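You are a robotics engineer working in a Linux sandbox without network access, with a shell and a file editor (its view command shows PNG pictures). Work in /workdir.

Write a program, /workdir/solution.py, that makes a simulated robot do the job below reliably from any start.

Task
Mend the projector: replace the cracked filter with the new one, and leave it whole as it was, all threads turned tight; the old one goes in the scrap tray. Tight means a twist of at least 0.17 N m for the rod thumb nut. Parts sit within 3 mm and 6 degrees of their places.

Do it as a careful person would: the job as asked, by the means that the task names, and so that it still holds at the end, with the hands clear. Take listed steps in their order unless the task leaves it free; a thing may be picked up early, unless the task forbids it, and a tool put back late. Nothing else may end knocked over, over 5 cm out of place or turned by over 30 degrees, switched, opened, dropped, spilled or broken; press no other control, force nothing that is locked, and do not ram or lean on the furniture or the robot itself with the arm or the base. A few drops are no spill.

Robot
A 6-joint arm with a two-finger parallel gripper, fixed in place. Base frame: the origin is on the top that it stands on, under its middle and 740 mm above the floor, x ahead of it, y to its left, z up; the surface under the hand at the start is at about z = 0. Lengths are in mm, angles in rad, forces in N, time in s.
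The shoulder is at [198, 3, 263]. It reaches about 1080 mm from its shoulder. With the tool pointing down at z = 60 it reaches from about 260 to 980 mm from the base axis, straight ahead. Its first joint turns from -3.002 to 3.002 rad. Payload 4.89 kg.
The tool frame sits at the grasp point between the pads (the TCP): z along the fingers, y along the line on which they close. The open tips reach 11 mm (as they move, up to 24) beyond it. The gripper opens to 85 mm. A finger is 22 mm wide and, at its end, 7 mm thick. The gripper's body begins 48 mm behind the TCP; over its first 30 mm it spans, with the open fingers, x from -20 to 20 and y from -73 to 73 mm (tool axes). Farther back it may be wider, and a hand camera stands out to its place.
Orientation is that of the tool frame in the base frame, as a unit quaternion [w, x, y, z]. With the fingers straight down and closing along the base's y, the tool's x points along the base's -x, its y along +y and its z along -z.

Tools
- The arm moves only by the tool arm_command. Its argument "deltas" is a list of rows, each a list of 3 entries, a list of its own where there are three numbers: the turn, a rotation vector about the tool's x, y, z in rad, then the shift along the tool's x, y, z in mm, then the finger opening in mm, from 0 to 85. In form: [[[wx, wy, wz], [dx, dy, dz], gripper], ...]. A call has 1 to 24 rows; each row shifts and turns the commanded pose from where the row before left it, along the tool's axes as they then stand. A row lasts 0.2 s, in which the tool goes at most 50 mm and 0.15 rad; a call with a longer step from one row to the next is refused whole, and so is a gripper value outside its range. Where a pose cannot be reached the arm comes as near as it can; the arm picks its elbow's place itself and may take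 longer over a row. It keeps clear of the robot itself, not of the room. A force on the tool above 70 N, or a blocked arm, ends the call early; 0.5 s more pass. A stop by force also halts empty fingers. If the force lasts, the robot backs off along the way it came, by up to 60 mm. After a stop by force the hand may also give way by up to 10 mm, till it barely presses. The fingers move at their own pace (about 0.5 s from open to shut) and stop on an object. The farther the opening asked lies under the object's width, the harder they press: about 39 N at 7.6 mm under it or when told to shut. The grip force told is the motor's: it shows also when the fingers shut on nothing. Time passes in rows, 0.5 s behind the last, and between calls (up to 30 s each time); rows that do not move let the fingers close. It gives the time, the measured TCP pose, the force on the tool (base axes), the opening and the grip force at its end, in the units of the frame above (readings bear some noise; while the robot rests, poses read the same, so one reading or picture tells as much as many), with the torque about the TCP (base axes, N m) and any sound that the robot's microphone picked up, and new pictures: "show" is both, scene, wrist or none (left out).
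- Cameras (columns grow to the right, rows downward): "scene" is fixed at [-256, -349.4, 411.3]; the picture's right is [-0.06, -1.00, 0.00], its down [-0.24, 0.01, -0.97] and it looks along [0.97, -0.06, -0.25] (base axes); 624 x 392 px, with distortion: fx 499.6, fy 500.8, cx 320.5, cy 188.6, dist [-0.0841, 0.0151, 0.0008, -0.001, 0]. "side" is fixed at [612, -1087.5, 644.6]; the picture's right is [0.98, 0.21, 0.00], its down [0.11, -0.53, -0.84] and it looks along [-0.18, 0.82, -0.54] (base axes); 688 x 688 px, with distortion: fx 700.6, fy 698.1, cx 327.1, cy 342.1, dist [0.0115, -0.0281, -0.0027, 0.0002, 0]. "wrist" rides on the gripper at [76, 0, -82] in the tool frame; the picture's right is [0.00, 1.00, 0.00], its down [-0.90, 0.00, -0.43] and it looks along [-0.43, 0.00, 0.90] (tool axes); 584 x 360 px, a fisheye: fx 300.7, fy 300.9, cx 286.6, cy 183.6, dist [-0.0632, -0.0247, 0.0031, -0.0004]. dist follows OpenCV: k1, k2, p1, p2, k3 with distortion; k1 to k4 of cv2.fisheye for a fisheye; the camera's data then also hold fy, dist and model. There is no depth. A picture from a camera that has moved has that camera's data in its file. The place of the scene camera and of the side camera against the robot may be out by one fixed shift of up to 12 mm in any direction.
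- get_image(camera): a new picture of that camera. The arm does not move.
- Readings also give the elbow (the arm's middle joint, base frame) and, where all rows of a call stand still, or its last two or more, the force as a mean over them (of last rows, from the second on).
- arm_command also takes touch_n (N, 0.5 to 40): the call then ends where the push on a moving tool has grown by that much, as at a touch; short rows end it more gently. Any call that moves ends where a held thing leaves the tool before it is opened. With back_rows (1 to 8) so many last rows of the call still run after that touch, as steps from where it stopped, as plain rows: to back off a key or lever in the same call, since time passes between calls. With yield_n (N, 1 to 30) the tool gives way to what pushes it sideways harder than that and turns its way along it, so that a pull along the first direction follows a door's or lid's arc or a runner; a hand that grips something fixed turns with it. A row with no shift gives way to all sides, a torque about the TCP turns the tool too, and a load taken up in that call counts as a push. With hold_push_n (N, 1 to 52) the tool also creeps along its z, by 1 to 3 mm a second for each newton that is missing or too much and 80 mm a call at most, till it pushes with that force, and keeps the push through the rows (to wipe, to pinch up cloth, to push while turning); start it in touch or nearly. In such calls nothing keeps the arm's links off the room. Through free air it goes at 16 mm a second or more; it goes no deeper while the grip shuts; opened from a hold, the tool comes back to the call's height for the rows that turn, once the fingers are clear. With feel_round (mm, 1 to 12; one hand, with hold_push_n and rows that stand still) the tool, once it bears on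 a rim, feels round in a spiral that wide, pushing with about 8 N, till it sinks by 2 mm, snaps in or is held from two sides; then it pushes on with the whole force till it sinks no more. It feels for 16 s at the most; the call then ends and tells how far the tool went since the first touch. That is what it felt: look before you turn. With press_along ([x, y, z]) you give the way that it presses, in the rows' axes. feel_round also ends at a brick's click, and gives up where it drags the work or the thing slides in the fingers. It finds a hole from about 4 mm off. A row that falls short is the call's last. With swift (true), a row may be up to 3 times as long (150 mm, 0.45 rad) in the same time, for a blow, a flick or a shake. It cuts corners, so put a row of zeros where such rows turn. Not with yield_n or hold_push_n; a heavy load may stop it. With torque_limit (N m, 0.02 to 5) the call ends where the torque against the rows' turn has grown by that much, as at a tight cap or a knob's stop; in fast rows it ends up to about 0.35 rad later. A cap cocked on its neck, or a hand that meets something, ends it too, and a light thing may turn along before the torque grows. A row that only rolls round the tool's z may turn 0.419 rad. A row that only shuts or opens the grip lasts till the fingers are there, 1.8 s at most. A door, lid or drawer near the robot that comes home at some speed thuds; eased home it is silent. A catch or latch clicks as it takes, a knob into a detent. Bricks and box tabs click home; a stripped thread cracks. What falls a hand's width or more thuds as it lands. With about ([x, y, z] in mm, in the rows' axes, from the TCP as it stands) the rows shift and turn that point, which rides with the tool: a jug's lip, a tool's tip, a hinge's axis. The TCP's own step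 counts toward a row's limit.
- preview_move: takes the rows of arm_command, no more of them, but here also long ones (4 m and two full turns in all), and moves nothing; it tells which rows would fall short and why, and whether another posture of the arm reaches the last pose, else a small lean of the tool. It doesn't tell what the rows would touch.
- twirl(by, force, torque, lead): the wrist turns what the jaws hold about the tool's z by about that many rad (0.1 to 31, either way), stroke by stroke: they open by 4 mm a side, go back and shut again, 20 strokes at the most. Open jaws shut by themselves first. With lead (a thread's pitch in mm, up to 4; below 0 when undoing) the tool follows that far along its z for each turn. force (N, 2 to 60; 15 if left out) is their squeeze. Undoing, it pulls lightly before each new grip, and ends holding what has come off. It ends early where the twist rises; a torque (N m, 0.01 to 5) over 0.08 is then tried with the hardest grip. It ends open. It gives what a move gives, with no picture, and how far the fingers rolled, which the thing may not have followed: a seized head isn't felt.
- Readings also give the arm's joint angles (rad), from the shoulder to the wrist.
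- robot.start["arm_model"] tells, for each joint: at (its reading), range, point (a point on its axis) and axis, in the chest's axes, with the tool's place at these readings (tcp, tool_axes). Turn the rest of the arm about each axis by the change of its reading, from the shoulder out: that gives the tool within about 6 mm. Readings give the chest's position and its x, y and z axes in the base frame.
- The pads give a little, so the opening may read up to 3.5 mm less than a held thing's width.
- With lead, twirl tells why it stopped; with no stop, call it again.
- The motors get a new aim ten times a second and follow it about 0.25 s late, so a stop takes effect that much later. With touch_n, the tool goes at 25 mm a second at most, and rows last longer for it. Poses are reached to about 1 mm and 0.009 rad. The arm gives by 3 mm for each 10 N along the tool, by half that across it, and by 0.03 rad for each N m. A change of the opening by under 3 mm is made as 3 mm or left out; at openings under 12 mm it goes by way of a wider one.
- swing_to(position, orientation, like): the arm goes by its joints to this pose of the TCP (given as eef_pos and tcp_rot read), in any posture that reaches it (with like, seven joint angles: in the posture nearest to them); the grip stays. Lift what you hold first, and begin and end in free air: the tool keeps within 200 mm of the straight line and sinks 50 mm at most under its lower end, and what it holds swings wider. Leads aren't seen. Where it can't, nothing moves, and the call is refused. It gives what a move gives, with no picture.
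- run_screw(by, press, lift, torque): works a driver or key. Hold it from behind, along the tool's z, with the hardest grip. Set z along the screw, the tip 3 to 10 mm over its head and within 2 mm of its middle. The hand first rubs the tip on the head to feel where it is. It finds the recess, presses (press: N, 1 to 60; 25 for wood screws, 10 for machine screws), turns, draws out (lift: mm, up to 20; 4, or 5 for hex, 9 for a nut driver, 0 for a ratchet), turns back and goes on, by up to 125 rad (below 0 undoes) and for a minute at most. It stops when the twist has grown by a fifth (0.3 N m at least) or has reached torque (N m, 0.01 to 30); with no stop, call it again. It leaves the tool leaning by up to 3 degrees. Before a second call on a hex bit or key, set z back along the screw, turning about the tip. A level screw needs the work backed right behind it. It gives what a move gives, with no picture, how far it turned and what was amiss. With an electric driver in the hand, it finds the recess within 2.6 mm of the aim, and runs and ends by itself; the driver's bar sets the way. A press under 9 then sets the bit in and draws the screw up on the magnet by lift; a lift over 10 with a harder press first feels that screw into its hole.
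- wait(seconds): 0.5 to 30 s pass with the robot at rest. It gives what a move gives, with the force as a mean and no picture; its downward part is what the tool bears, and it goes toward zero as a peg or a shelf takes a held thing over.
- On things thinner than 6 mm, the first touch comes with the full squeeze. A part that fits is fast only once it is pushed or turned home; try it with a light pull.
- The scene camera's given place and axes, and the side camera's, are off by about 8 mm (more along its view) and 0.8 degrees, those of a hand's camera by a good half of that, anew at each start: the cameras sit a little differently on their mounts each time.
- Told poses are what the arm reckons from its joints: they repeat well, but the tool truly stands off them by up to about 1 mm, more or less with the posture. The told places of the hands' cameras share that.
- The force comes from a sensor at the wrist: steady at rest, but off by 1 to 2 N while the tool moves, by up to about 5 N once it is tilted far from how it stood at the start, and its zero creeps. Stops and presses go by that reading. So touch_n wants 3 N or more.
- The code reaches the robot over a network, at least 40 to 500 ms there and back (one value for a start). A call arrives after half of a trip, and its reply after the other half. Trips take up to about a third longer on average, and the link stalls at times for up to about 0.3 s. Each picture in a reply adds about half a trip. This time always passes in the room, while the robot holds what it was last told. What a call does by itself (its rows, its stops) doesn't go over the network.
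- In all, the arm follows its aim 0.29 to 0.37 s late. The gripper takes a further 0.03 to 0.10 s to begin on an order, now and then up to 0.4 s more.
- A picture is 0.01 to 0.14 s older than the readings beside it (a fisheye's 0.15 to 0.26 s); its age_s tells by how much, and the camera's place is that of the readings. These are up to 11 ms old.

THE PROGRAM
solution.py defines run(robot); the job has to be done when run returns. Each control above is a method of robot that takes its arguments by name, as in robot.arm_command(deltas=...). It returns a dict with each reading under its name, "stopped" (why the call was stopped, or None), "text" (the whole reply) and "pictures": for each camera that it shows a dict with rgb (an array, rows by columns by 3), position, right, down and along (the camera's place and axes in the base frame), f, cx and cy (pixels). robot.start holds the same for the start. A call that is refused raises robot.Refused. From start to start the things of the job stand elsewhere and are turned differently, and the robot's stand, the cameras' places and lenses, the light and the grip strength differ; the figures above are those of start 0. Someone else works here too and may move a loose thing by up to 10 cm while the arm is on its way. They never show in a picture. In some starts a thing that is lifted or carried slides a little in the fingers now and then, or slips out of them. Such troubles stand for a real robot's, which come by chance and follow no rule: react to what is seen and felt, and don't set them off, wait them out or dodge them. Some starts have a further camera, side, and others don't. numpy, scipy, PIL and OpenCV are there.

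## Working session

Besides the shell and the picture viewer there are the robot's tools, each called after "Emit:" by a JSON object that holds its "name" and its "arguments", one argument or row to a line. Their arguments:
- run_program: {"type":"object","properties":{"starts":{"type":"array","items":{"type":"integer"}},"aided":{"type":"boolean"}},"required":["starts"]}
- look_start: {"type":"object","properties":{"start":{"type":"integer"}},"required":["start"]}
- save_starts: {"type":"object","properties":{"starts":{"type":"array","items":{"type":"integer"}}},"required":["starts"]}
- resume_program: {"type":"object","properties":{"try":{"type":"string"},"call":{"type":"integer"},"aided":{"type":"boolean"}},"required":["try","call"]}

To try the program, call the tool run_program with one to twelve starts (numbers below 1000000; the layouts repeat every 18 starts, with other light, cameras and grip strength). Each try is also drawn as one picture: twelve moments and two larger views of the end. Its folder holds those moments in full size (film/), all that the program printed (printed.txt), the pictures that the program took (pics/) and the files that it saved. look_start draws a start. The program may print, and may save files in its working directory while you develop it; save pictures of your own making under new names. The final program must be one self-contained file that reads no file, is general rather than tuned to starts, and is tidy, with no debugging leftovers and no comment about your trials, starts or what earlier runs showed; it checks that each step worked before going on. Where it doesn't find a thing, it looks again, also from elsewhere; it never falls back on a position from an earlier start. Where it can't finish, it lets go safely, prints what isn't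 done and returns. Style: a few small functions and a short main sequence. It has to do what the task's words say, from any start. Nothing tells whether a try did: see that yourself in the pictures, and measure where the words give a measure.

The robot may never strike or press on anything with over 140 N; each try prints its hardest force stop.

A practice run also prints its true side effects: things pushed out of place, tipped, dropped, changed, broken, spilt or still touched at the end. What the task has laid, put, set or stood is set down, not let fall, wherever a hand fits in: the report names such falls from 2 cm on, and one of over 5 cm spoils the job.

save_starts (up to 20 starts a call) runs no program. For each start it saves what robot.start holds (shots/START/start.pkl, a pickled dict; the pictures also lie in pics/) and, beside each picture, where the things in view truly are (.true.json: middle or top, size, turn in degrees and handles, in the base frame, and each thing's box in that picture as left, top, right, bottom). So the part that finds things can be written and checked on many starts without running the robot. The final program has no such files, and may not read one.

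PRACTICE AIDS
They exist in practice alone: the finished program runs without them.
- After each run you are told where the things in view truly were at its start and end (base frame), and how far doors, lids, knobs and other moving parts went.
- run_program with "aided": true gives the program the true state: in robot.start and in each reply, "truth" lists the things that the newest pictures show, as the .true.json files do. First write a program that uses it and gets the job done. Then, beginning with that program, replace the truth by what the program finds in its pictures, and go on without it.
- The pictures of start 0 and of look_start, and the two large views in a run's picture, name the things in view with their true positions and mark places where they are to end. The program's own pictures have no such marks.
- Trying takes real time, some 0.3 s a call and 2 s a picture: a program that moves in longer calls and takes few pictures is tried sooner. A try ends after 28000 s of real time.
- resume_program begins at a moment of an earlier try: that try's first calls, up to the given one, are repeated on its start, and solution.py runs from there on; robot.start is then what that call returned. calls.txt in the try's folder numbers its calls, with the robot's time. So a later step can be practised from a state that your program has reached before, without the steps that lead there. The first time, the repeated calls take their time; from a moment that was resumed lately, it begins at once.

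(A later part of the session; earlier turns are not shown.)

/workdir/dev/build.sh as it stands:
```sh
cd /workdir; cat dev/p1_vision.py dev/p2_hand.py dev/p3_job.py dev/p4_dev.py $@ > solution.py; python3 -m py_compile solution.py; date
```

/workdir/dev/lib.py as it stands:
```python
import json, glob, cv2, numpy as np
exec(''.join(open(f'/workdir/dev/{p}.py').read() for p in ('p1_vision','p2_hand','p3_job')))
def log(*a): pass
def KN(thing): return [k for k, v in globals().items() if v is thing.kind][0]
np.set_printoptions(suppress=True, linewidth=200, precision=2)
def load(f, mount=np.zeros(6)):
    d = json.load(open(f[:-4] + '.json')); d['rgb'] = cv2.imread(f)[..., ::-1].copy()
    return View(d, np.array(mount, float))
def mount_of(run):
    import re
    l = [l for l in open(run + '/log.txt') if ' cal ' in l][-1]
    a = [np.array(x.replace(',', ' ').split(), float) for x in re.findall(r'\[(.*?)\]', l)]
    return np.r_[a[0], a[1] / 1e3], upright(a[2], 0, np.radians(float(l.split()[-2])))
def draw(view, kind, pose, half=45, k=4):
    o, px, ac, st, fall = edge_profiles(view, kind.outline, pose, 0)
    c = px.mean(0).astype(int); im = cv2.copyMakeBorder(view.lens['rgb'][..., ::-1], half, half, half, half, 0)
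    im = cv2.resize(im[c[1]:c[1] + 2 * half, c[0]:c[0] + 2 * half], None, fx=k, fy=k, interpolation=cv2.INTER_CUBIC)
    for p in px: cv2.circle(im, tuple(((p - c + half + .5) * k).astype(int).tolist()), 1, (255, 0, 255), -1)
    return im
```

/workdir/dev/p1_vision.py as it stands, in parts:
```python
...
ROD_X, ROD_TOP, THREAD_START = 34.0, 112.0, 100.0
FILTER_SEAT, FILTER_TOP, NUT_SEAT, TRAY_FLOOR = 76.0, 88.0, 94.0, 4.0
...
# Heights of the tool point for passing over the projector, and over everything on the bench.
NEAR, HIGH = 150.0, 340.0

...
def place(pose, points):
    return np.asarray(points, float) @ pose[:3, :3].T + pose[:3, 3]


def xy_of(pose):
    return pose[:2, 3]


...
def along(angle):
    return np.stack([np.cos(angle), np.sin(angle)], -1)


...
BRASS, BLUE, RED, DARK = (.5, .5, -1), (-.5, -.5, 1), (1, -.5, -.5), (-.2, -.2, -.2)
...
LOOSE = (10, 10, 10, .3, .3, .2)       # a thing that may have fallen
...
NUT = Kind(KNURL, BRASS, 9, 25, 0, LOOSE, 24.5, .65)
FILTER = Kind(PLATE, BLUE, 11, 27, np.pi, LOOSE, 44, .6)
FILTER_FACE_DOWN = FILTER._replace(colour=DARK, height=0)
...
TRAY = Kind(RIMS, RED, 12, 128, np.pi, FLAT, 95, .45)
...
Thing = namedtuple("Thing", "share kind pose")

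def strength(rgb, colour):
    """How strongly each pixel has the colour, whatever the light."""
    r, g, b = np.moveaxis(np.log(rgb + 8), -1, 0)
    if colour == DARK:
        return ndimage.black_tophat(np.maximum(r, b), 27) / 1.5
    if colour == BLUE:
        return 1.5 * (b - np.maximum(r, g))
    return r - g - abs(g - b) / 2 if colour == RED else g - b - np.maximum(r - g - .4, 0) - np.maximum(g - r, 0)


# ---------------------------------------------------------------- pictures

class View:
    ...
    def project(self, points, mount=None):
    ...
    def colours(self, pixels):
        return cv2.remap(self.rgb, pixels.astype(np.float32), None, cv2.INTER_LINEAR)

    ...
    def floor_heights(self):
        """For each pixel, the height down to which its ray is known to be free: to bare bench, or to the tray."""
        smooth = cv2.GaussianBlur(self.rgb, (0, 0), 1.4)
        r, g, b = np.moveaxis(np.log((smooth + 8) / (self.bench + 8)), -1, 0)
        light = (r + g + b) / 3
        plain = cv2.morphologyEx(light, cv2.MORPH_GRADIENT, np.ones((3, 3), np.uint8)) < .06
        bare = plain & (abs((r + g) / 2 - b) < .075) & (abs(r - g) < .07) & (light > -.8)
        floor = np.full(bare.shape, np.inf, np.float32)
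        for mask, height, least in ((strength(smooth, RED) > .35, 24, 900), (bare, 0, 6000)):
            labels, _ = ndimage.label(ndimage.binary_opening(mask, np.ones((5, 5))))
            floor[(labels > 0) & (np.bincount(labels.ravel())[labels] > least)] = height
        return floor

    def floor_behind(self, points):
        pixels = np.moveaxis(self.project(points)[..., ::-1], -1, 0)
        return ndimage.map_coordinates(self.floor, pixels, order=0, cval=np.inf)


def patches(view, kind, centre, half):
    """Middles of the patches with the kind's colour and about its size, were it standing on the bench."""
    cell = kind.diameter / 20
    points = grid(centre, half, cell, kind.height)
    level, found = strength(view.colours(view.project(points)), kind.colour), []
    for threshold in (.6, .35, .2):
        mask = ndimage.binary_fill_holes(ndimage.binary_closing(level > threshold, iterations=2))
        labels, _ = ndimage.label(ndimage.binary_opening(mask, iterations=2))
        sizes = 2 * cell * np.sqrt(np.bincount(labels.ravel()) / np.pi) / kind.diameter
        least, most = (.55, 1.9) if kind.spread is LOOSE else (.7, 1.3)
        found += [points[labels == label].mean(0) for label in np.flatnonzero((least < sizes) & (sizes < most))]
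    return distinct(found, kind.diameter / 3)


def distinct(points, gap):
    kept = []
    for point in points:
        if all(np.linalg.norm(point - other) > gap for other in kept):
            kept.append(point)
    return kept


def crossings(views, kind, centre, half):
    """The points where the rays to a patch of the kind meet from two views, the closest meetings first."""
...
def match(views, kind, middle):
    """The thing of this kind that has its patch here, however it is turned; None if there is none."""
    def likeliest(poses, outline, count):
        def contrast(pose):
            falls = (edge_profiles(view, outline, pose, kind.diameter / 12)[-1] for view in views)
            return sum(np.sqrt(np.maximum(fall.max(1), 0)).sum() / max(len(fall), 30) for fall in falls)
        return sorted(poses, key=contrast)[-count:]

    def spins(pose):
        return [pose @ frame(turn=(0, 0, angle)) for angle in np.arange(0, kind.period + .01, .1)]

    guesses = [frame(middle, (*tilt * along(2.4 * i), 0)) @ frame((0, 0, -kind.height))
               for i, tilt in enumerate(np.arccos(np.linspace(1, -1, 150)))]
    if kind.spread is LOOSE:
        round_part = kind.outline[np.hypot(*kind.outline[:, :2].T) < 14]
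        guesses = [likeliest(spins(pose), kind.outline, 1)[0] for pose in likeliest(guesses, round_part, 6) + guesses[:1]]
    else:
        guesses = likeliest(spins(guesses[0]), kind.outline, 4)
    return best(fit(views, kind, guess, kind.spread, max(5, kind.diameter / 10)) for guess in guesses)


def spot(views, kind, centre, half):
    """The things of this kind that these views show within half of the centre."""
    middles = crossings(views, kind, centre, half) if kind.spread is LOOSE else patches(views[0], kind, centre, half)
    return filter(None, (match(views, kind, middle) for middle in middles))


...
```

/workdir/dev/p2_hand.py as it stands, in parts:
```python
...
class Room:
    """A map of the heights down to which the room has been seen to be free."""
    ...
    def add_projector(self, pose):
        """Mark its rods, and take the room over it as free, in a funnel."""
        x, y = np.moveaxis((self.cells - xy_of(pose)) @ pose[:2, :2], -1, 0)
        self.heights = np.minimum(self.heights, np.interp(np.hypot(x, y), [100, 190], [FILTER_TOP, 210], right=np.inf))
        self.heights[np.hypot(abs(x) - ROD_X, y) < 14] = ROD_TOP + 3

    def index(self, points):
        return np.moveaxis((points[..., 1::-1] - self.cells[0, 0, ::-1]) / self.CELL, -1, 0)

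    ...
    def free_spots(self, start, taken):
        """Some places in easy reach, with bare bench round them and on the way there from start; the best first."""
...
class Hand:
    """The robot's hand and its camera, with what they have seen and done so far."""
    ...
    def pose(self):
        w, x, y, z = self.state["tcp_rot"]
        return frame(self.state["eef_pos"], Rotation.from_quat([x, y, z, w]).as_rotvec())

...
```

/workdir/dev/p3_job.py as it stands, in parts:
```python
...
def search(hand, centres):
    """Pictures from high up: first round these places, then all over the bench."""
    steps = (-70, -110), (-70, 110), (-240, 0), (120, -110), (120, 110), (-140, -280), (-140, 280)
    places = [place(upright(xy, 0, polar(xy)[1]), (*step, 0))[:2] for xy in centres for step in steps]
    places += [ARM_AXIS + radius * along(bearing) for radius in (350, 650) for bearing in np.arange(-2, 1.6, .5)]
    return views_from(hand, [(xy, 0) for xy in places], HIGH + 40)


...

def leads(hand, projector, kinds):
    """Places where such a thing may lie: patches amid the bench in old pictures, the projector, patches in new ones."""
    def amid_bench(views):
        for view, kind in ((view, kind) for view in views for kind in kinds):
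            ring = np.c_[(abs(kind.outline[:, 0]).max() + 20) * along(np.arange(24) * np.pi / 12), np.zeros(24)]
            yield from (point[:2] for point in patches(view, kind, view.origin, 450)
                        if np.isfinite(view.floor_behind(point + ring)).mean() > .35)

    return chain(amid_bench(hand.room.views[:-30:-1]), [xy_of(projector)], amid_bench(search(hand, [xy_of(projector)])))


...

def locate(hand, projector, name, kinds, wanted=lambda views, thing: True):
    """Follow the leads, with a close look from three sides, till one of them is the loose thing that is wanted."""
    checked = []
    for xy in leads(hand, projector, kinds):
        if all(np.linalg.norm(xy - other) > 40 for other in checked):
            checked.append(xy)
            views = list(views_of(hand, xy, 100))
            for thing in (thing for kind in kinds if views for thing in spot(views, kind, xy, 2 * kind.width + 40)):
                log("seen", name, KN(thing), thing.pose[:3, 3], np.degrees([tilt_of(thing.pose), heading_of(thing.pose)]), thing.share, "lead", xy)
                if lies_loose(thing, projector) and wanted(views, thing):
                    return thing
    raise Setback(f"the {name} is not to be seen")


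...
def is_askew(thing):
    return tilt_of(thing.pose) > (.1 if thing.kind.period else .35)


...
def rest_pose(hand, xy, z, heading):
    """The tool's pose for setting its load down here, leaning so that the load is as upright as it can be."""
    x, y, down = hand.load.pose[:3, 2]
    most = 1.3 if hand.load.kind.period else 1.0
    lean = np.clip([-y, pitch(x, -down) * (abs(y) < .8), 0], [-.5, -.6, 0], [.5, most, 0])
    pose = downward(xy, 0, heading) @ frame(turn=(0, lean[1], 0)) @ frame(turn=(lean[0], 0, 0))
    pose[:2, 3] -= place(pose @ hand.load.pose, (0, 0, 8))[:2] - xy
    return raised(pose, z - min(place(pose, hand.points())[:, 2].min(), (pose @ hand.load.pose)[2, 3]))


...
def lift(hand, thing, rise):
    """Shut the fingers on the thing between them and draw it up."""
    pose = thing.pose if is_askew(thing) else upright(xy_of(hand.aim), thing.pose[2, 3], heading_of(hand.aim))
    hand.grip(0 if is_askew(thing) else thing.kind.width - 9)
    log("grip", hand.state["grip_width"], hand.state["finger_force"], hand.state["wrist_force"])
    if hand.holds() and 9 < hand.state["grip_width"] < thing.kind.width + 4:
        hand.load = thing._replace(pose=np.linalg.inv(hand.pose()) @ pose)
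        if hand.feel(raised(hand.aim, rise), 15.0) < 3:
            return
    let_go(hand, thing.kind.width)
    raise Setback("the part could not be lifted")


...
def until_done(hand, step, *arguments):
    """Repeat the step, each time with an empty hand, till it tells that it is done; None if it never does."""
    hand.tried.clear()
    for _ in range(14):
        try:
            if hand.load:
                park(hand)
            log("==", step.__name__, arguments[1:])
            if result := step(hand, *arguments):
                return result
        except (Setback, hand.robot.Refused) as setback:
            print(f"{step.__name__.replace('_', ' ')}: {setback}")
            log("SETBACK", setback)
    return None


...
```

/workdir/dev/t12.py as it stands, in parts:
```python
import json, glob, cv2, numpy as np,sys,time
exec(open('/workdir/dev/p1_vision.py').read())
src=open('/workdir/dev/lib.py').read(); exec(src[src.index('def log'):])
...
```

```bash
cd /workdir; python3 - <<'E'
s=open('dev/p1_vision.py').read()
s=s.replace('''    middles = crossings(views, kind, centre, half) if kind.spread is LOOSE else patches(views[0], kind, centre, half)
''','''    if kind.spread is LOOSE:
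        middles = crossings(views, kind, centre, half)
    else:
        middles = distinct(chain.from_iterable(patches(view, kind, centre, half) for view in views), 5)
''')
open('dev/p1_vision.py','w').write(s)
s=open('dev/p3_job.py').read()
a=s.index('def leads('); b=s.index('def locate(')
s=s[:a]+'''def amid_bench(view, kind):
    """The places of the kind's patches that have bench or tray round them."""
    ring = np.c_[(abs(kind.outline[:, 0]).max() + 20) * along(np.arange(24) * np.pi / 12), np.zeros(24)]
    return [point[:2] for point in patches(view, kind, view.origin, 450)
            if np.isfinite(view.floor_behind(point + ring)).mean() > .35]


def leads(hand, projector, kinds):
    """Places where such a thing may lie: from the latest pictures, on the projector, then from a new search."""
    for kind, view in product(kinds, hand.room.views[:-30:-1]):
        yield from amid_bench(view, kind)
    yield xy_of(projector)
    for view in search(hand, [xy_of(projector)]):
        yield from (xy for kind in kinds for xy in amid_bench(view, kind))


def lies_loose(thing, projector):
    """Whether the thing lies low or on top of the projector: it is no fitted part, nor printed on the leaflet."""
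    points = place(np.linalg.inv(projector) @ thing.pose, thing.kind.outline[:, :3])
    x, y, z = abs(points.mean(0))
    fitted = np.hypot(x - ROD_X, y) < 5 or np.hypot(x, y) < 15 and z < FILTER_SEAT
    return not fitted and (points[:, 2].min() < 28 or np.hypot(x, y) < 65)


'''+s[b:]
s=s.replace("hand.load = thing._replace(pose=np.linalg.inv(hand.pose()) @ pose)","hand.load = Thing(thing.share, FILTER if thing.kind.period else NUT, np.linalg.inv(hand.pose()) @ pose)")
s=s.replace("z - min(place(pose, hand.points())[:, 2].min(), (pose @ hand.load.pose)[2, 3]))","z - place(pose, hand.points())[:, 2].min())")
open('dev/p3_job.py','w').write(s)
E
cat > dev/e4.py <<'E'


# ---- dev: induced drops
import random as _random
_RATE, _TRIES = .6, 30
_rng = _random.Random()
_D = {"left": None, "load": None}
_command = Hand.command


def _cmd(self, rows, **options):
    if self.load is not None and self.load is not _D["load"]:
        _D["load"] = self.load
        _D["left"] = _rng.uniform(55, 300) if _rng.random() < _RATE and not is_askew(self.load._replace(pose=self.pose() @ self.load.pose)) else None
    if self.load is not None and _D["left"] is not None:
        for i, row in enumerate(rows):
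            _D["left"] -= np.linalg.norm(row[1])
            if _D["left"] < 0:
                _D["left"] = None
                rows = rows[:i] + [[r[0], r[1], min(85, self.load.kind.width + 25)] for r in rows[i:i + 2]]
                try:
                    return _command(self, rows, **options)
                finally:
                    log("INDUCED DROP", self.state["eef_pos"])
    return _command(self, rows, **options)


Hand.command = _cmd
_look = Hand.look


def _lk(self):
    v = _look(self)
    _D["truth"] = [(t["name"][:9], t.get("centre"), t["yaw"], t.get("tilt")) for t in self.state.get("truth", []) if "filter" in t["name"] or "nut" in t["name"]]
    return v


Hand.look = _lk
_locate = locate


def locate(*a, **k):
    try:
        return _locate(*a, **k)
    finally:
        log("TRUTH", _D.get("truth"))
E
cat > /tmp/a.py <<'E'
exec(open('/workdir/dev/lib.py').read())
import time
for run in ('runs/012_start10','runs/012_start5','runs/012_start17','runs/012_start6'):
    m,p=mount_of(run); fs=sorted(glob.glob(run+'/pics/*wrist.png'))[1:26]; vs=[load(f,m) for f in fs]
    for kind in (FILTER,FILTER_FACE_DOWN,NUT,TRAY):
        t0=time.time(); L=distinct([xy for v in vs[::-1] for xy in amid_bench(v,kind)],40)
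        print(run,KN(Thing(0,kind,0)),'%.1fs'%(time.time()-t0),np.round(L).tolist())
    t0=time.time(); room=Room(vs); room.add_projector(p); t1=time.time(); print(np.array(room.free_spots(xy_of(p),[])).tolist(), t1-t0,time.time()-t1)
E
export OMP_NUM_THREADS=1; python3 /tmp/a.py
```

```text
runs/012_start10 FILTER 2.7s [[189.0, -657.0], [51.0, -653.0], [163.0, -408.0]]
runs/012_start10 FILTER_FACE_DOWN 3.7s [[167.0, -644.0], [61.0, -616.0], [58.0, -539.0], [103.0, -446.0], [356.0, -686.0], [157.0, -594.0], [162.0, -553.0], [168.0, -318.0], [252.0, -245.0], [106.0, -583.0], [23.0, -558.0], [114.0, -511.0], [-22.0, -510.0], [16.0, -378.0], [-52.0, -359.0], [306.0, -684.0], [-107.0, -410.0], [125.0, -404.0], [132.0, -348.0], [-183.0, -302.0], [253.0, -753.0], [-48.0, -672.0], [-216.0, -429.0], [166.0, -466.0], [266.0, -570.0], [29.0, -450.0], [-87.0, -639.0], [-87.0, -697.0], [210.0, -637.0], [-38.0, -594.0], [329.0, -760.0], [164.0, -686.0], [58.0, -411.0], [31.0, -498.0], [73.0, -323.0], [-77.0, -573.0], [9.0, -639.0], [127.0, -788.0], [274.0, -102.0], [177.0, -402.0], [-160.0, -455.0], [-130.0, -314.0], [252.0, -496.0], [-15.0, -416.0], [-55.0, -457.0], [-129.0, -370.0], [222.0, -787.0], [201.0, -349.0], [339.0, -645.0], [-8.0, -762.0], [-123.0, -673.0], [-102.0, -518.0], [-33.0, -241.0]]
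runs/012_start10 NUT 3.5s [[155.0, -601.0], [161.0, -561.0], [207.0, -315.0], [117.0, -332.0], [168.0, -468.0], [119.0, -285.0]]
runs/012_start10 TRAY 0.1s [[61.0, -492.0]]
[[165.0, -555.0], [185.0, -495.0], [50.0, -345.0], [90.0, -390.0], [-10.0, -360.0], [115.0, -590.0]] 1.0525321960449219 0.165283203125
runs/012_start5 FILTER 2.8s [[212.0, -445.0], [264.0, -288.0], [286.0, -247.0], [80.0, -404.0], [281.0, -327.0]]
runs/012_start5 FILTER_FACE_DOWN 3.6s [[273.0, -449.0], [169.0, -479.0], [223.0, -450.0], [365.0, -613.0], [382.0, -557.0], [454.0, -510.0], [408.0, -606.0], [233.0, -287.0], [221.0, -399.0], [301.0, -260.0], [77.0, -639.0], [160.0, -631.0], [175.0, -675.0], [322.0, -645.0], [242.0, -502.0], [398.0, -482.0], [175.0, -577.0], [266.0, -552.0], [403.0, -331.0], [178.0, -428.0], [511.0, -562.0], [448.0, -702.0], [312.0, -599.0], [-104.0, -303.0], [220.0, -236.0], [274.0, -218.0], [344.0, -463.0], [275.0, -329.0], [362.0, -223.0], [328.0, -700.0], [81.0, -386.0], [117.0, -411.0], [121.0, -213.0], [398.0, -374.0], [264.0, -692.0], [212.0, -542.0], [151.0, -378.0], [233.0, -353.0], [215.0, -605.0], [304.0, -528.0], [295.0, -371.0], [346.0, -110.0], [8.0, -485.0], [332.0, -416.0], [-5.0, -557.0], [202.0, -503.0], [116.0, -553.0], [28.0, -415.0], [-114.0, -353.0], [-35.0, -621.0], [114.0, -101.0], [61.0, -559.0], [265.0, -408.0], [105.0, -471.0]]
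runs/012_start5 NUT 3.4s [[239.0, -457.0], [307.0, -318.0], [268.0, -349.0], [386.0, 91.0], [206.0, -351.0], [347.0, -556.0], [306.0, -194.0], [229.0, -248.0], [287.0, -247.0], [300.0, -386.0], [210.0, -302.0], [212.0, -185.0]]
runs/012_start5 TRAY 0.1s [[212.0, -446.0]]
[[60.0, -400.0], [80.0, -340.0], [130.0, -300.0], [340.0, -320.0], [335.0, -385.0], [400.0, -585.0]] 1.0137407779693604 0.10471606254577637
runs/012_start17 FILTER 2.8s [[936.0, 161.0], [661.0, 210.0], [644.0, 125.0], [646.0, 81.0]]
runs/012_start17 FILTER_FACE_DOWN 3.8s [[819.0, 239.0], [539.0, 280.0], [633.0, 87.0], [903.0, 144.0], [759.0, 210.0], [581.0, 225.0], [490.0, 105.0], [692.0, 144.0], [928.0, 185.0], [256.0, 200.0], [352.0, 207.0], [955.0, 270.0], [592.0, -94.0], [617.0, -31.0], [822.0, 48.0], [758.0, 56.0], [631.0, 128.0], [523.0, -223.0], [851.0, -16.0], [698.0, 82.0], [670.0, -16.0], [988.0, 177.0], [664.0, 209.0], [908.0, -121.0], [811.0, -6.0], [939.0, 8.0], [725.0, 188.0], [724.0, 113.0], [862.0, 273.0], [889.0, -261.0], [848.0, 120.0], [789.0, 154.0], [1029.0, 270.0], [735.0, 315.0], [851.0, 354.0], [949.0, -262.0], [636.0, -267.0], [736.0, -3.0], [818.0, -133.0], [729.0, 243.0], [880.0, -66.0], [623.0, 261.0], [921.0, 75.0], [869.0, 181.0], [455.0, 340.0], [538.0, -175.0], [639.0, -115.0], [1048.0, 62.0], [653.0, -62.0], [598.0, -174.0], [702.0, -118.0], [588.0, -217.0], [578.0, 60.0], [874.0, 49.0], [819.0, 300.0], [993.0, -161.0], [454.0, 282.0], [524.0, 225.0], [914.0, 301.0], [1057.0, 141.0], [557.0, 150.0], [1018.0, 97.0], [462.0, 230.0], [963.0, 377.0], [840.0, -180.0], [1016.0, -101.0], [759.0, -83.0], [885.0, -180.0], [599.0, 172.0], [614.0, 309.0], [1016.0, 22.0], [365.0, -84.0], [450.0, -17.0], [930.0, -165.0], [773.0, -142.0], [483.0, -87.0], [317.0, -167.0], [478.0, -142.0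], [818.0, -66.0], [427.0, 461.0]]
runs/012_start17 NUT 3.9s [[673.0, -19.0], [484.0, 110.0], [896.0, -108.0], [813.0, -91.0], [823.0, -35.0], [390.0, 20.0], [967.0, 27.0], [539.0, 43.0], [992.0, 99.0], [395.0, 147.0], [750.0, 148.0], [445.0, 140.0], [864.0, 159.0], [184.0, 175.0], [183.0, 221.0], [392.0, 270.0], [930.0, 273.0], [652.0, 280.0], [779.0, -188.0], [430.0, -192.0], [385.0, -177.0], [312.0, -171.0], [703.0, -135.0], [401.0, -120.0], [478.0, -135.0], [751.0, -109.0], [327.0, -111.0], [573.0, -88.0], [776.0, -69.0], [689.0, -63.0], [906.0, 43.0], [395.0, 83.0], [810.0, 190.0], [763.0, 190.0], [916.0, 216.0], [984.0, 243.0], [748.0, -222.0], [645.0, -214.0], [514.0, -154.0], [646.0, -118.0], [693.0, 284.0], [855.0, -223.0], [949.0, -204.0], [691.0, -180.0], [892.0, -174.0], [828.0, -147.0], [949.0, -60.0], [607.0, 153.0], [925.0, -139.0], [329.0, -216.0], [240.0, -145.0], [238.0, -80.0], [228.0, -27.0], [761.0, -27.0], [258.0, 10.0], [1003.0, 283.0], [865.0, 302.0], [575.0, -167.0], [557.0, 134.0], [746.0, 269.0], [580.0, 66.0], [371.0, -38.0], [512.0, 149.0], [998.0, 143.0], [501.0, 255.0], [719.0, 114.0], [869.0, 202.0], [583.0, 242.0], [700.0, 153.0], [994.0, 196.0], [609.0, 283.0], [441.0, 282.0], [653.0, 152.0], [319.0, -20.0], [897.0, -12.0], [138.0, 146.0], [941.0, 371.0], [529.0, 217.0], [735.0, 65.0], [623.0, -158.0], [624.0, -60.0], [532.0, -48.0], [908.0, 307.0], [513.0, -215.0], [902.0, 91.0], [648.0, 66.0], [578.0, 190.0], [784.0, -139.0], [544.0, 266.0]]
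runs/012_start17 TRAY 0.1s [[663.0, 207.0]]
[[635.0, -20.0], [695.0, -25.0], [575.0, -25.0], [640.0, -80.0], [580.0, -85.0], [700.0, -85.0]] 0.7882792949676514 0.10001683235168457
runs/012_start6 FILTER 2.6s [[592.0, -248.0], [515.0, -327.0], [585.0, -476.0]]
runs/012_start6 FILTER_FACE_DOWN 3.6s [[500.0, -667.0], [369.0, -414.0], [550.0, -362.0], [513.0, -340.0], [478.0, -291.0], [708.0, -540.0], [598.0, -506.0], [616.0, -458.0], [584.0, -425.0], [711.0, -428.0], [627.0, -390.0], [423.0, -382.0], [635.0, -334.0], [251.0, -444.0], [456.0, -415.0], [595.0, -249.0], [570.0, -473.0], [759.0, -397.0], [651.0, -286.0], [722.0, -496.0], [806.0, -362.0], [380.0, -689.0], [768.0, -567.0], [911.0, -499.0], [881.0, -370.0], [669.0, -524.0], [667.0, -449.0], [680.0, -316.0], [523.0, -445.0], [494.0, -573.0], [781.0, -527.0], [748.0, -630.0], [548.0, -132.0], [559.0, -220.0], [446.0, -162.0], [562.0, -541.0], [470.0, 49.0], [392.0, -30.0], [327.0, -463.0], [601.0, -586.0], [710.0, -287.0], [795.0, -598.0], [580.0, -724.0], [899.0, -443.0], [514.0, -68.0], [732.0, -334.0], [499.0, -219.0], [489.0, -509.0], [671.0, -650.0], [510.0, -619.0], [270.0, -580.0], [835.0, -332.0], [642.0, -567.0], [413.0, -569.0], [169.0, -333.0], [202.0, -288.0], [291.0, -271.0], [240.0, -254.0], [171.0, -447.0], [287.0, -371.0], [374.0, -355.0], [326.0, -337.0], [256.0, -530.0], [601.0, -779.0]]
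runs/012_start6 NUT 3.7s [[454.0, -420.0], [448.0, -155.0], [495.0, -577.0], [435.0, -541.0], [380.0, -535.0], [763.0, -407.0], [915.0, -411.0], [473.0, -384.0], [394.0, -348.0], [743.0, -351.0], [422.0, -192.0], [330.0, -149.0], [265.0, -138.0], [216.0, -101.0], [303.0, -538.0], [288.0, -499.0], [372.0, -458.0], [848.0, -424.0], [611.0, -313.0], [518.0, -7.0], [512.0, -680.0], [546.0, -653.0], [433.0, -639.0], [590.0, -621.0], [697.0, -584.0], [501.0, -452.0], [679.0, -545.0], [755.0, -475.0], [388.0, -413.0], [335.0, -573.0], [224.0, -464.0], [480.0, -707.0], [602.0, -685.0], [467.0, -618.0], [519.0, -618.0], [389.0, -602.0], [631.0, -573.0], [428.0, -483.0], [593.0, -413.0], [527.0, -392.0], [236.0, 8.0], [826.0, -487.0], [825.0, -378.0], [180.0, -120.0], [318.0, -312.0], [567.0, 50.0], [596.0, 92.0], [537.0, 83.0], [315.0, -385.0], [509.0, -220.0], [741.0, -516.0], [340.0, -250.0], [385.0, -211.0], [253.0, 74.0], [459.0, -292.0], [388.0, -304.0], [257.0, -225.0], [365.0, -124.0], [302.0, -443.0], [591.0, -353.0], [778.0, -567.0], [349.0, 104.0], [213.0, 102.0], [454.0, -229.0], [364.0, -498.0], [269.0, -178.0], [506.0, -342.0], [427.0, -261.0], [723.0, -316.0], [672.0, -272.0]]
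runs/012_start6 TRAY 0.1s [[677.0, -377.0]]
[[420.0, -385.0], [465.0, -430.0], [380.0, -340.0], [405.0, -445.0], [360.0, -400.0], [410.0, -195.0]] 0.8566908836364746 0.10171246528625488
```

```bash
cd /workdir; python3 - <<'E'
s=open('dev/p1_vision.py').read()
a=s.index('def strength('); b=s.index('# ---------------------------------------------------------------- pictures')
s=s[:a]+'''def strength(rgb, bench, colour):
    """How strongly each pixel has the colour, whatever the light; DARK stands for a dark spot on a pale plate."""
    if colour == DARK:
        return 3 * ndimage.black_tophat(ndimage.gaussian_filter(np.maximum(rgb / bench @ BLUE, 0), 1), 27)
    r, g, b = np.moveaxis(np.log(rgb + 8), -1, 0)
    if colour == BRASS:
        return g - b - np.log(bench[1] / bench[2]) - np.maximum(r - g - .4, 0) - np.maximum(g - r, 0)
    return r - g - abs(g - b) / 2 if colour == RED else 1.5 * (b - np.maximum(r, g))


'''+s[b:]
s=s.replace("strength(smooth, RED)","strength(smooth, self.bench, RED)").replace("strength(view.colours(view.project(points)), kind.colour)","strength(view.colours(view.project(points)), view.bench, kind.colour)")
open('dev/p1_vision.py','w').write(s)
E
export OMP_NUM_THREADS=1; sed -i "s#'runs/012_start6')#'runs/012_start6','runs/012_start9','runs/011_start5')#; s#\[1:26\]#[8:33]#" /tmp/a.py; python3 /tmp/a.py; python3 dev/t12.py
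```

```text
runs/012_start10 FILTER 2.7s [[190.0, -658.0], [75.0, -568.0], [163.0, -408.0], [58.0, -655.0]]
runs/012_start10 FILTER_FACE_DOWN 3.3s [[253.0, -548.0], [178.0, -429.0], [122.0, -374.0], [311.0, -687.0], [140.0, -412.0], [-218.0, -430.0], [42.0, -699.0], [252.0, -488.0], [253.0, -615.0], [157.0, -495.0], [-211.0, -384.0], [113.0, -449.0], [162.0, -361.0], [202.0, -299.0]]
runs/012_start10 NUT 3.5s [[157.0, -601.0], [161.0, -560.0], [278.0, -6.0], [208.0, -315.0], [117.0, -332.0], [167.0, -468.0]]
runs/012_start10 TRAY 0.1s [[61.0, -494.0]]
[[160.0, -565.0], [185.0, -495.0], [50.0, -345.0], [-10.0, -360.0], [65.0, -690.0], [45.0, -285.0]] 1.0154027938842773 0.15337109565734863
runs/012_start5 FILTER 2.6s [[80.0, -404.0], [255.0, -333.0], [212.0, -445.0], [264.0, -288.0], [286.0, -247.0]]
runs/012_start5 FILTER_FACE_DOWN 3.1s [[242.0, -294.0], [38.0, -413.0], [286.0, -370.0], [288.0, -267.0], [377.0, -95.0], [432.0, -465.0], [249.0, -394.0], [109.0, -415.0], [592.0, -713.0], [242.0, -455.0], [266.0, -332.0], [401.0, -331.0], [214.0, -342.0], [515.0, -565.0], [303.0, -179.0], [235.0, -255.0]]
runs/012_start5 NUT 3.0s [[168.0, -583.0], [355.0, -556.0], [239.0, -457.0], [307.0, -318.0], [268.0, -349.0], [386.0, 91.0], [206.0, -351.0], [306.0, -194.0], [229.0, -248.0], [287.0, -247.0]]
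runs/012_start5 TRAY 0.1s [[204.0, -450.0]]
[[60.0, -400.0], [80.0, -340.0], [130.0, -300.0], [340.0, -320.0], [335.0, -385.0], [45.0, -460.0]] 0.9278240203857422 0.09645557403564453
runs/012_start17 FILTER 2.6s [[662.0, 209.0], [934.0, 160.0], [643.0, 125.0], [645.0, 82.0]]
runs/012_start17 FILTER_FACE_DOWN 3.1s [[615.0, 95.0], [684.0, -261.0], [976.0, 146.0], [1055.0, 88.0], [658.0, 101.0], [613.0, 146.0], [704.0, 178.0], [1019.0, 179.0], [925.0, 143.0], [741.0, 318.0], [655.0, 334.0], [637.0, -266.0], [744.0, 107.0], [715.0, 64.0], [456.0, 338.0], [547.0, 149.0]]
runs/012_start17 NUT 3.3s [[672.0, -21.0], [485.0, 110.0], [568.0, 155.0], [580.0, 65.0], [719.0, 114.0], [701.0, 154.0], [653.0, 153.0]]
runs/012_start17 TRAY 0.1s [[662.0, 213.0]]
[[635.0, -20.0], [695.0, -25.0], [575.0, -25.0], [640.0, -80.0], [580.0, -85.0], [700.0, -85.0]] 0.8772842884063721 0.10308361053466797
runs/012_start6 FILTER 2.7s [[500.0, -506.0], [592.0, -247.0], [514.0, -325.0], [585.0, -475.0]]
runs/012_start6 FILTER_FACE_DOWN 3.3s [[815.0, -321.0], [478.0, -291.0], [511.0, -259.0], [526.0, -332.0], [605.0, -505.0], [881.0, -318.0], [595.0, -285.0], [582.0, -465.0], [600.0, -396.0], [608.0, -325.0], [535.0, -377.0], [592.0, -229.0], [726.0, -273.0], [492.0, -209.0]]
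runs/012_start6 NUT 3.2s [[454.0, -419.0], [448.0, -154.0], [246.0, -1.0], [509.0, -219.0], [459.0, -293.0], [591.0, -354.0]]
runs/012_start6 TRAY 0.2s [[677.0, -378.0]]
[[435.0, -400.0], [390.0, -355.0], [475.0, -445.0], [380.0, -425.0], [420.0, -470.0], [410.0, -195.0]] 0.9402077198028564 0.1011350154876709
runs/012_start9 FILTER 2.7s [[156.0, -600.0], [281.0, -279.0], [245.0, -305.0], [195.0, -565.0], [123.0, -347.0]]
runs/012_start9 FILTER_FACE_DOWN 3.4s [[263.0, -693.0], [155.0, -663.0], [255.0, -270.0], [155.0, -580.0], [299.0, -305.0], [122.0, -351.0], [196.0, -542.0], [245.0, -309.0], [191.0, -610.0], [263.0, -392.0], [-115.0, -327.0], [345.0, -276.0], [298.0, -236.0], [341.0, -223.0], [236.0, -349.0], [282.0, -354.0], [295.0, -196.0]]
runs/012_start9 NUT 3.4s [[177.0, -476.0], [385.0, -271.0], [305.0, -197.0], [228.0, -249.0], [287.0, -361.0], [299.0, -299.0]]
runs/012_start9 TRAY 0.2s [[324.0, -455.0]]
[[385.0, -300.0], [390.0, -235.0], [175.0, -475.0], [180.0, -535.0], [385.0, -175.0], [120.0, -520.0]] 0.9621932506561279 0.09499287605285645
runs/011_start5 FILTER 2.7s [[80.0, -403.0], [195.0, -588.0], [260.0, -317.0], [257.0, -243.0]]
runs/011_start5 FILTER_FACE_DOWN 3.4s [[133.0, -398.0], [196.0, -416.0], [301.0, -275.0], [357.0, -701.0], [35.0, -696.0], [250.0, -280.0], [430.0, -457.0], [539.0, -594.0], [397.0, -326.0], [37.0, -413.0], [287.0, -330.0], [243.0, -456.0], [257.0, -238.0], [301.0, -232.0], [378.0, -98.0], [250.0, -393.0], [236.0, -350.0], [299.0, -191.0]]
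runs/011_start5 NUT 3.2s [[339.0, -497.0], [339.0, -421.0], [307.0, -195.0], [229.0, -247.0], [288.0, -247.0], [287.0, -361.0], [302.0, -297.0]]
runs/011_start5 TRAY 0.1s [[216.0, -461.0]]
[[340.0, -315.0], [335.0, -395.0], [400.0, -585.0], [130.0, -285.0], [345.0, -560.0], [340.0, -455.0]] 1.099574089050293 0.11040258407592773
   [ 193.65 -412.17   29.  ] (array([ 194.33, -411.86,   30.09]), 162, 130, np.float64(0.99), [np.float64(0.85), np.float64(0.98), np.float64(0.99)])
   [ 137.16 -404.36   21.  ] (array([ 134.87, -404.06,   15.86]), 160, -165, np.float64(0.29), [np.float64(0.05), np.float64(0.16), np.float64(0.42)])
   [ 140.77 -394.64   34.  ] (array([ 142.76, -395.23,   27.09]), 157, -164, np.float64(0.38), [np.float64(0.28), np.float64(0.32), np.float64(0.43)])
   [ 223.87 -355.41   94.  ] (array([ 223.44, -352.92,   95.27]), 146, -131, np.float64(0.29), [np.float64(0.04), np.float64(0.15), np.float64(0.43)])
   [ 189.74 -415.56   24.  ] (array([ 194.33, -411.86,   30.09]), 162, -50, np.float64(0.99), [np.float64(0.85), np.float64(0.98), np.float64(0.99)])
runs/011_start5 [271, 277, 283] 5 4.7s
   [  73.83 -568.12   22.  ] (array([  70.4 , -563.88,   11.61]), 32, 41, np.float64(1.0), [np.float64(0.99), np.float64(1.0), np.float64(0.92)])
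runs/012_start10 [203, 206, 209] 1 0.9s
   [ 156.03 -600.9    10.  ] (array([ 154.58, -600.74,   17.28]), 168, 173, np.float64(0.9), [np.float64(1.0), np.float64(0.8), np.float64(0.74)])
   [ 161.25 -560.2    10.  ] (array([ 163.49, -559.29,   -1.77]), 9, -1, np.float64(0.89), [np.float64(0.96), np.float64(0.0), np.float64(0.83)])
   [ 152.28 -601.81   15.  ] (array([ 157.95, -601.75,   -1.28]), 9, 1, np.float64(0.89), [np.float64(1.0), np.float64(0.67), np.float64(0.78)])
runs/012_start10 [203, 206, 209] 3 2.0s
runs/012_start10 [203, 206, 209] 0 0.0s
   [ 158.24 -384.57   69.  ] (array([ 158.24, -385.28,   56.71]), 2, 90, np.float64(0.54), [np.float64(0.52), np.float64(0.56), np.float64(0.5)])
runs/012_start10 [193, 196, 200] 1 0.9s
   [ 267.75 -464.53   62.  ] (array([ 280.03, -466.62,   52.25]), 56, 5, np.float64(0.68), [np.float64(0.69), np.float64(0.68), np.float64(0.0)])
   [ 254.55 -359.78  136.  ] (array([ 269.7 , -358.85,  132.8 ]), 115, -74, np.float64(0.29), [np.float64(0.18), np.float64(0.37), np.float64(0.22)])
   [ 300.19 -377.67   87.  ] (array([ 300.81, -375.77,   75.93]), 27, 1, np.float64(0.44), [np.float64(0.41), np.float64(0.13), np.float64(0.48)])
runs/012_start10 [193, 196, 200] 3 1.5s
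```

```bash
cd /workdir; sed -i 's/for _ in range(14):/for _ in range(ROUNDS):/' dev/p3_job.py; sed -i 's/^NEAR, HIGH = 150.0, 340.0/NEAR, HIGH = 150.0, 340.0\nROUNDS = 14  # attempts at one step/' dev/p1_vision.py; sed -i 's/> 40 for other in checked/> 50 for other in checked/' dev/p3_job.py; sh dev/build.sh dev/e4.py
```

```text
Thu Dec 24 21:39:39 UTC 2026
```

Emit:
{"name": "run_program", "arguments": {
  "starts": [9,17],
  "aided": true
}}

```text
start 9: the program ran to its end; ended at 1967 s after 684 calls; force stops 0; side effects: none; picture: runs/013_start9/film.png
truly, at the start (base frame, mm): grating plate middle [258.0, -285.0, 49.0], turned -90.0 degrees; lens plate middle [258.0, -285.0, 67.0], turned -90.0 degrees; new filter middle [122.0, -346.0, 9.0], turned -53.0 degrees; rod thumb nut middle [258.0, -251.0, 101.0], turned -90.0 degrees; rod thumb nut middle [258.0, -319.0, 101.0], turned -90.0 degrees; cracked filter middle [258.0, -285.0, 85.0], turned -90.0 degrees; scrap tray top [313.0, -445.0, 4.0], turned -90.0 degrees
truly, at the end (base frame, mm): grating plate middle [258.0, -285.0, 49.0], turned -90.0 degrees; lens plate middle [258.0, -285.0, 67.0], turned -90.0 degrees; new filter middle [258.0, -285.0, 85.0], turned -89.0 degrees; rod thumb nut middle [438.0, -116.0, 8.0], turned 123.0 degrees; rod thumb nut middle [43.0, -510.0, 8.0], turned -178.0 degrees; cracked filter middle [314.0, -446.0, 13.0], turned -90.0 degrees; scrap tray top [314.0, -446.0, 4.0], turned -91.0 degrees; scrap tray middle [314.0, -446.0, 11.0], turned -91.0 degrees
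take off nut: the part slipped out of the fingers
take off nut: the part slipped out of the fingers
fit nut: the part slipped out of the fingers
fit nut: the nut does not come off
fit nut: the nut does not come off
fit nut: the part slipped out of the fingers
fit nut: the part slipped out of the fingers
Not done: screwing on the first nut; screwing on the second nut

start 17: the program ran to its end; ended at 1692 s after 462 calls; force stops 0; side effects: none; picture: runs/013_start17/film.png
truly, at the start (base frame, mm): grating plate middle [635.0, 108.0, 49.0], turned 0.0 degrees; lens plate middle [635.0, 108.0, 67.0], turned 0.0 degrees; new filter middle [932.0, 160.0, 9.0], turned -151.0 degrees; rod thumb nut middle [601.0, 108.0, 102.0], turned 0.0 degrees; rod thumb nut middle [669.0, 108.0, 102.0], turned 0.0 degrees; cracked filter middle [635.0, 108.0, 85.0], turned 0.0 degrees; scrap tray top [658.0, 208.0, 4.0], turned 178.0 degrees; red plug middle [350.0, 228.0, 8.0], turned 0.0 degrees; green plug middle [303.0, 229.0, 8.0], turned 0.0 degrees; yellow plug middle [256.0, 229.0, 8.0], turned 0.0 degrees; projector leaflet middle [650.0, 404.0, 133.0], turned 2.0 degrees
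truly, at the end (base frame, mm): grating plate middle [635.0, 108.0, 49.0], turned 0.0 degrees; lens plate middle [635.0, 108.0, 67.0], turned 0.0 degrees; new filter middle [635.0, 108.0, 85.0], turned 180.0 degrees; rod thumb nut middle [669.0, 108.0, 101.0], turned -60.0 degrees; rod thumb nut middle [601.0, 108.0, 101.0], turned -20.0 degrees; cracked filter middle [658.0, 208.0, 13.0], turned -2.0 degrees; scrap tray top [658.0, 208.0, 4.0], turned 178.0 degrees; scrap tray middle [658.0, 208.0, 11.0], turned 178.0 degrees; projector leaflet middle [650.0, 404.0, 133.0], turned 2.0 degrees; red plug middle [350.0, 228.0, 8.0], turned 0.0 degrees; green plug middle [303.0, 229.0, 8.0], turned 0.0 degrees; yellow plug middle [256.0, 229.0, 8.0], turned 0.0 degrees
take off nut: the nut does not come off
take off nut: the part slipped out of the fingers
scrap filter: the part slipped out of the fingers
fit nut: the part slipped out of the fingers
The projector is mended.
```

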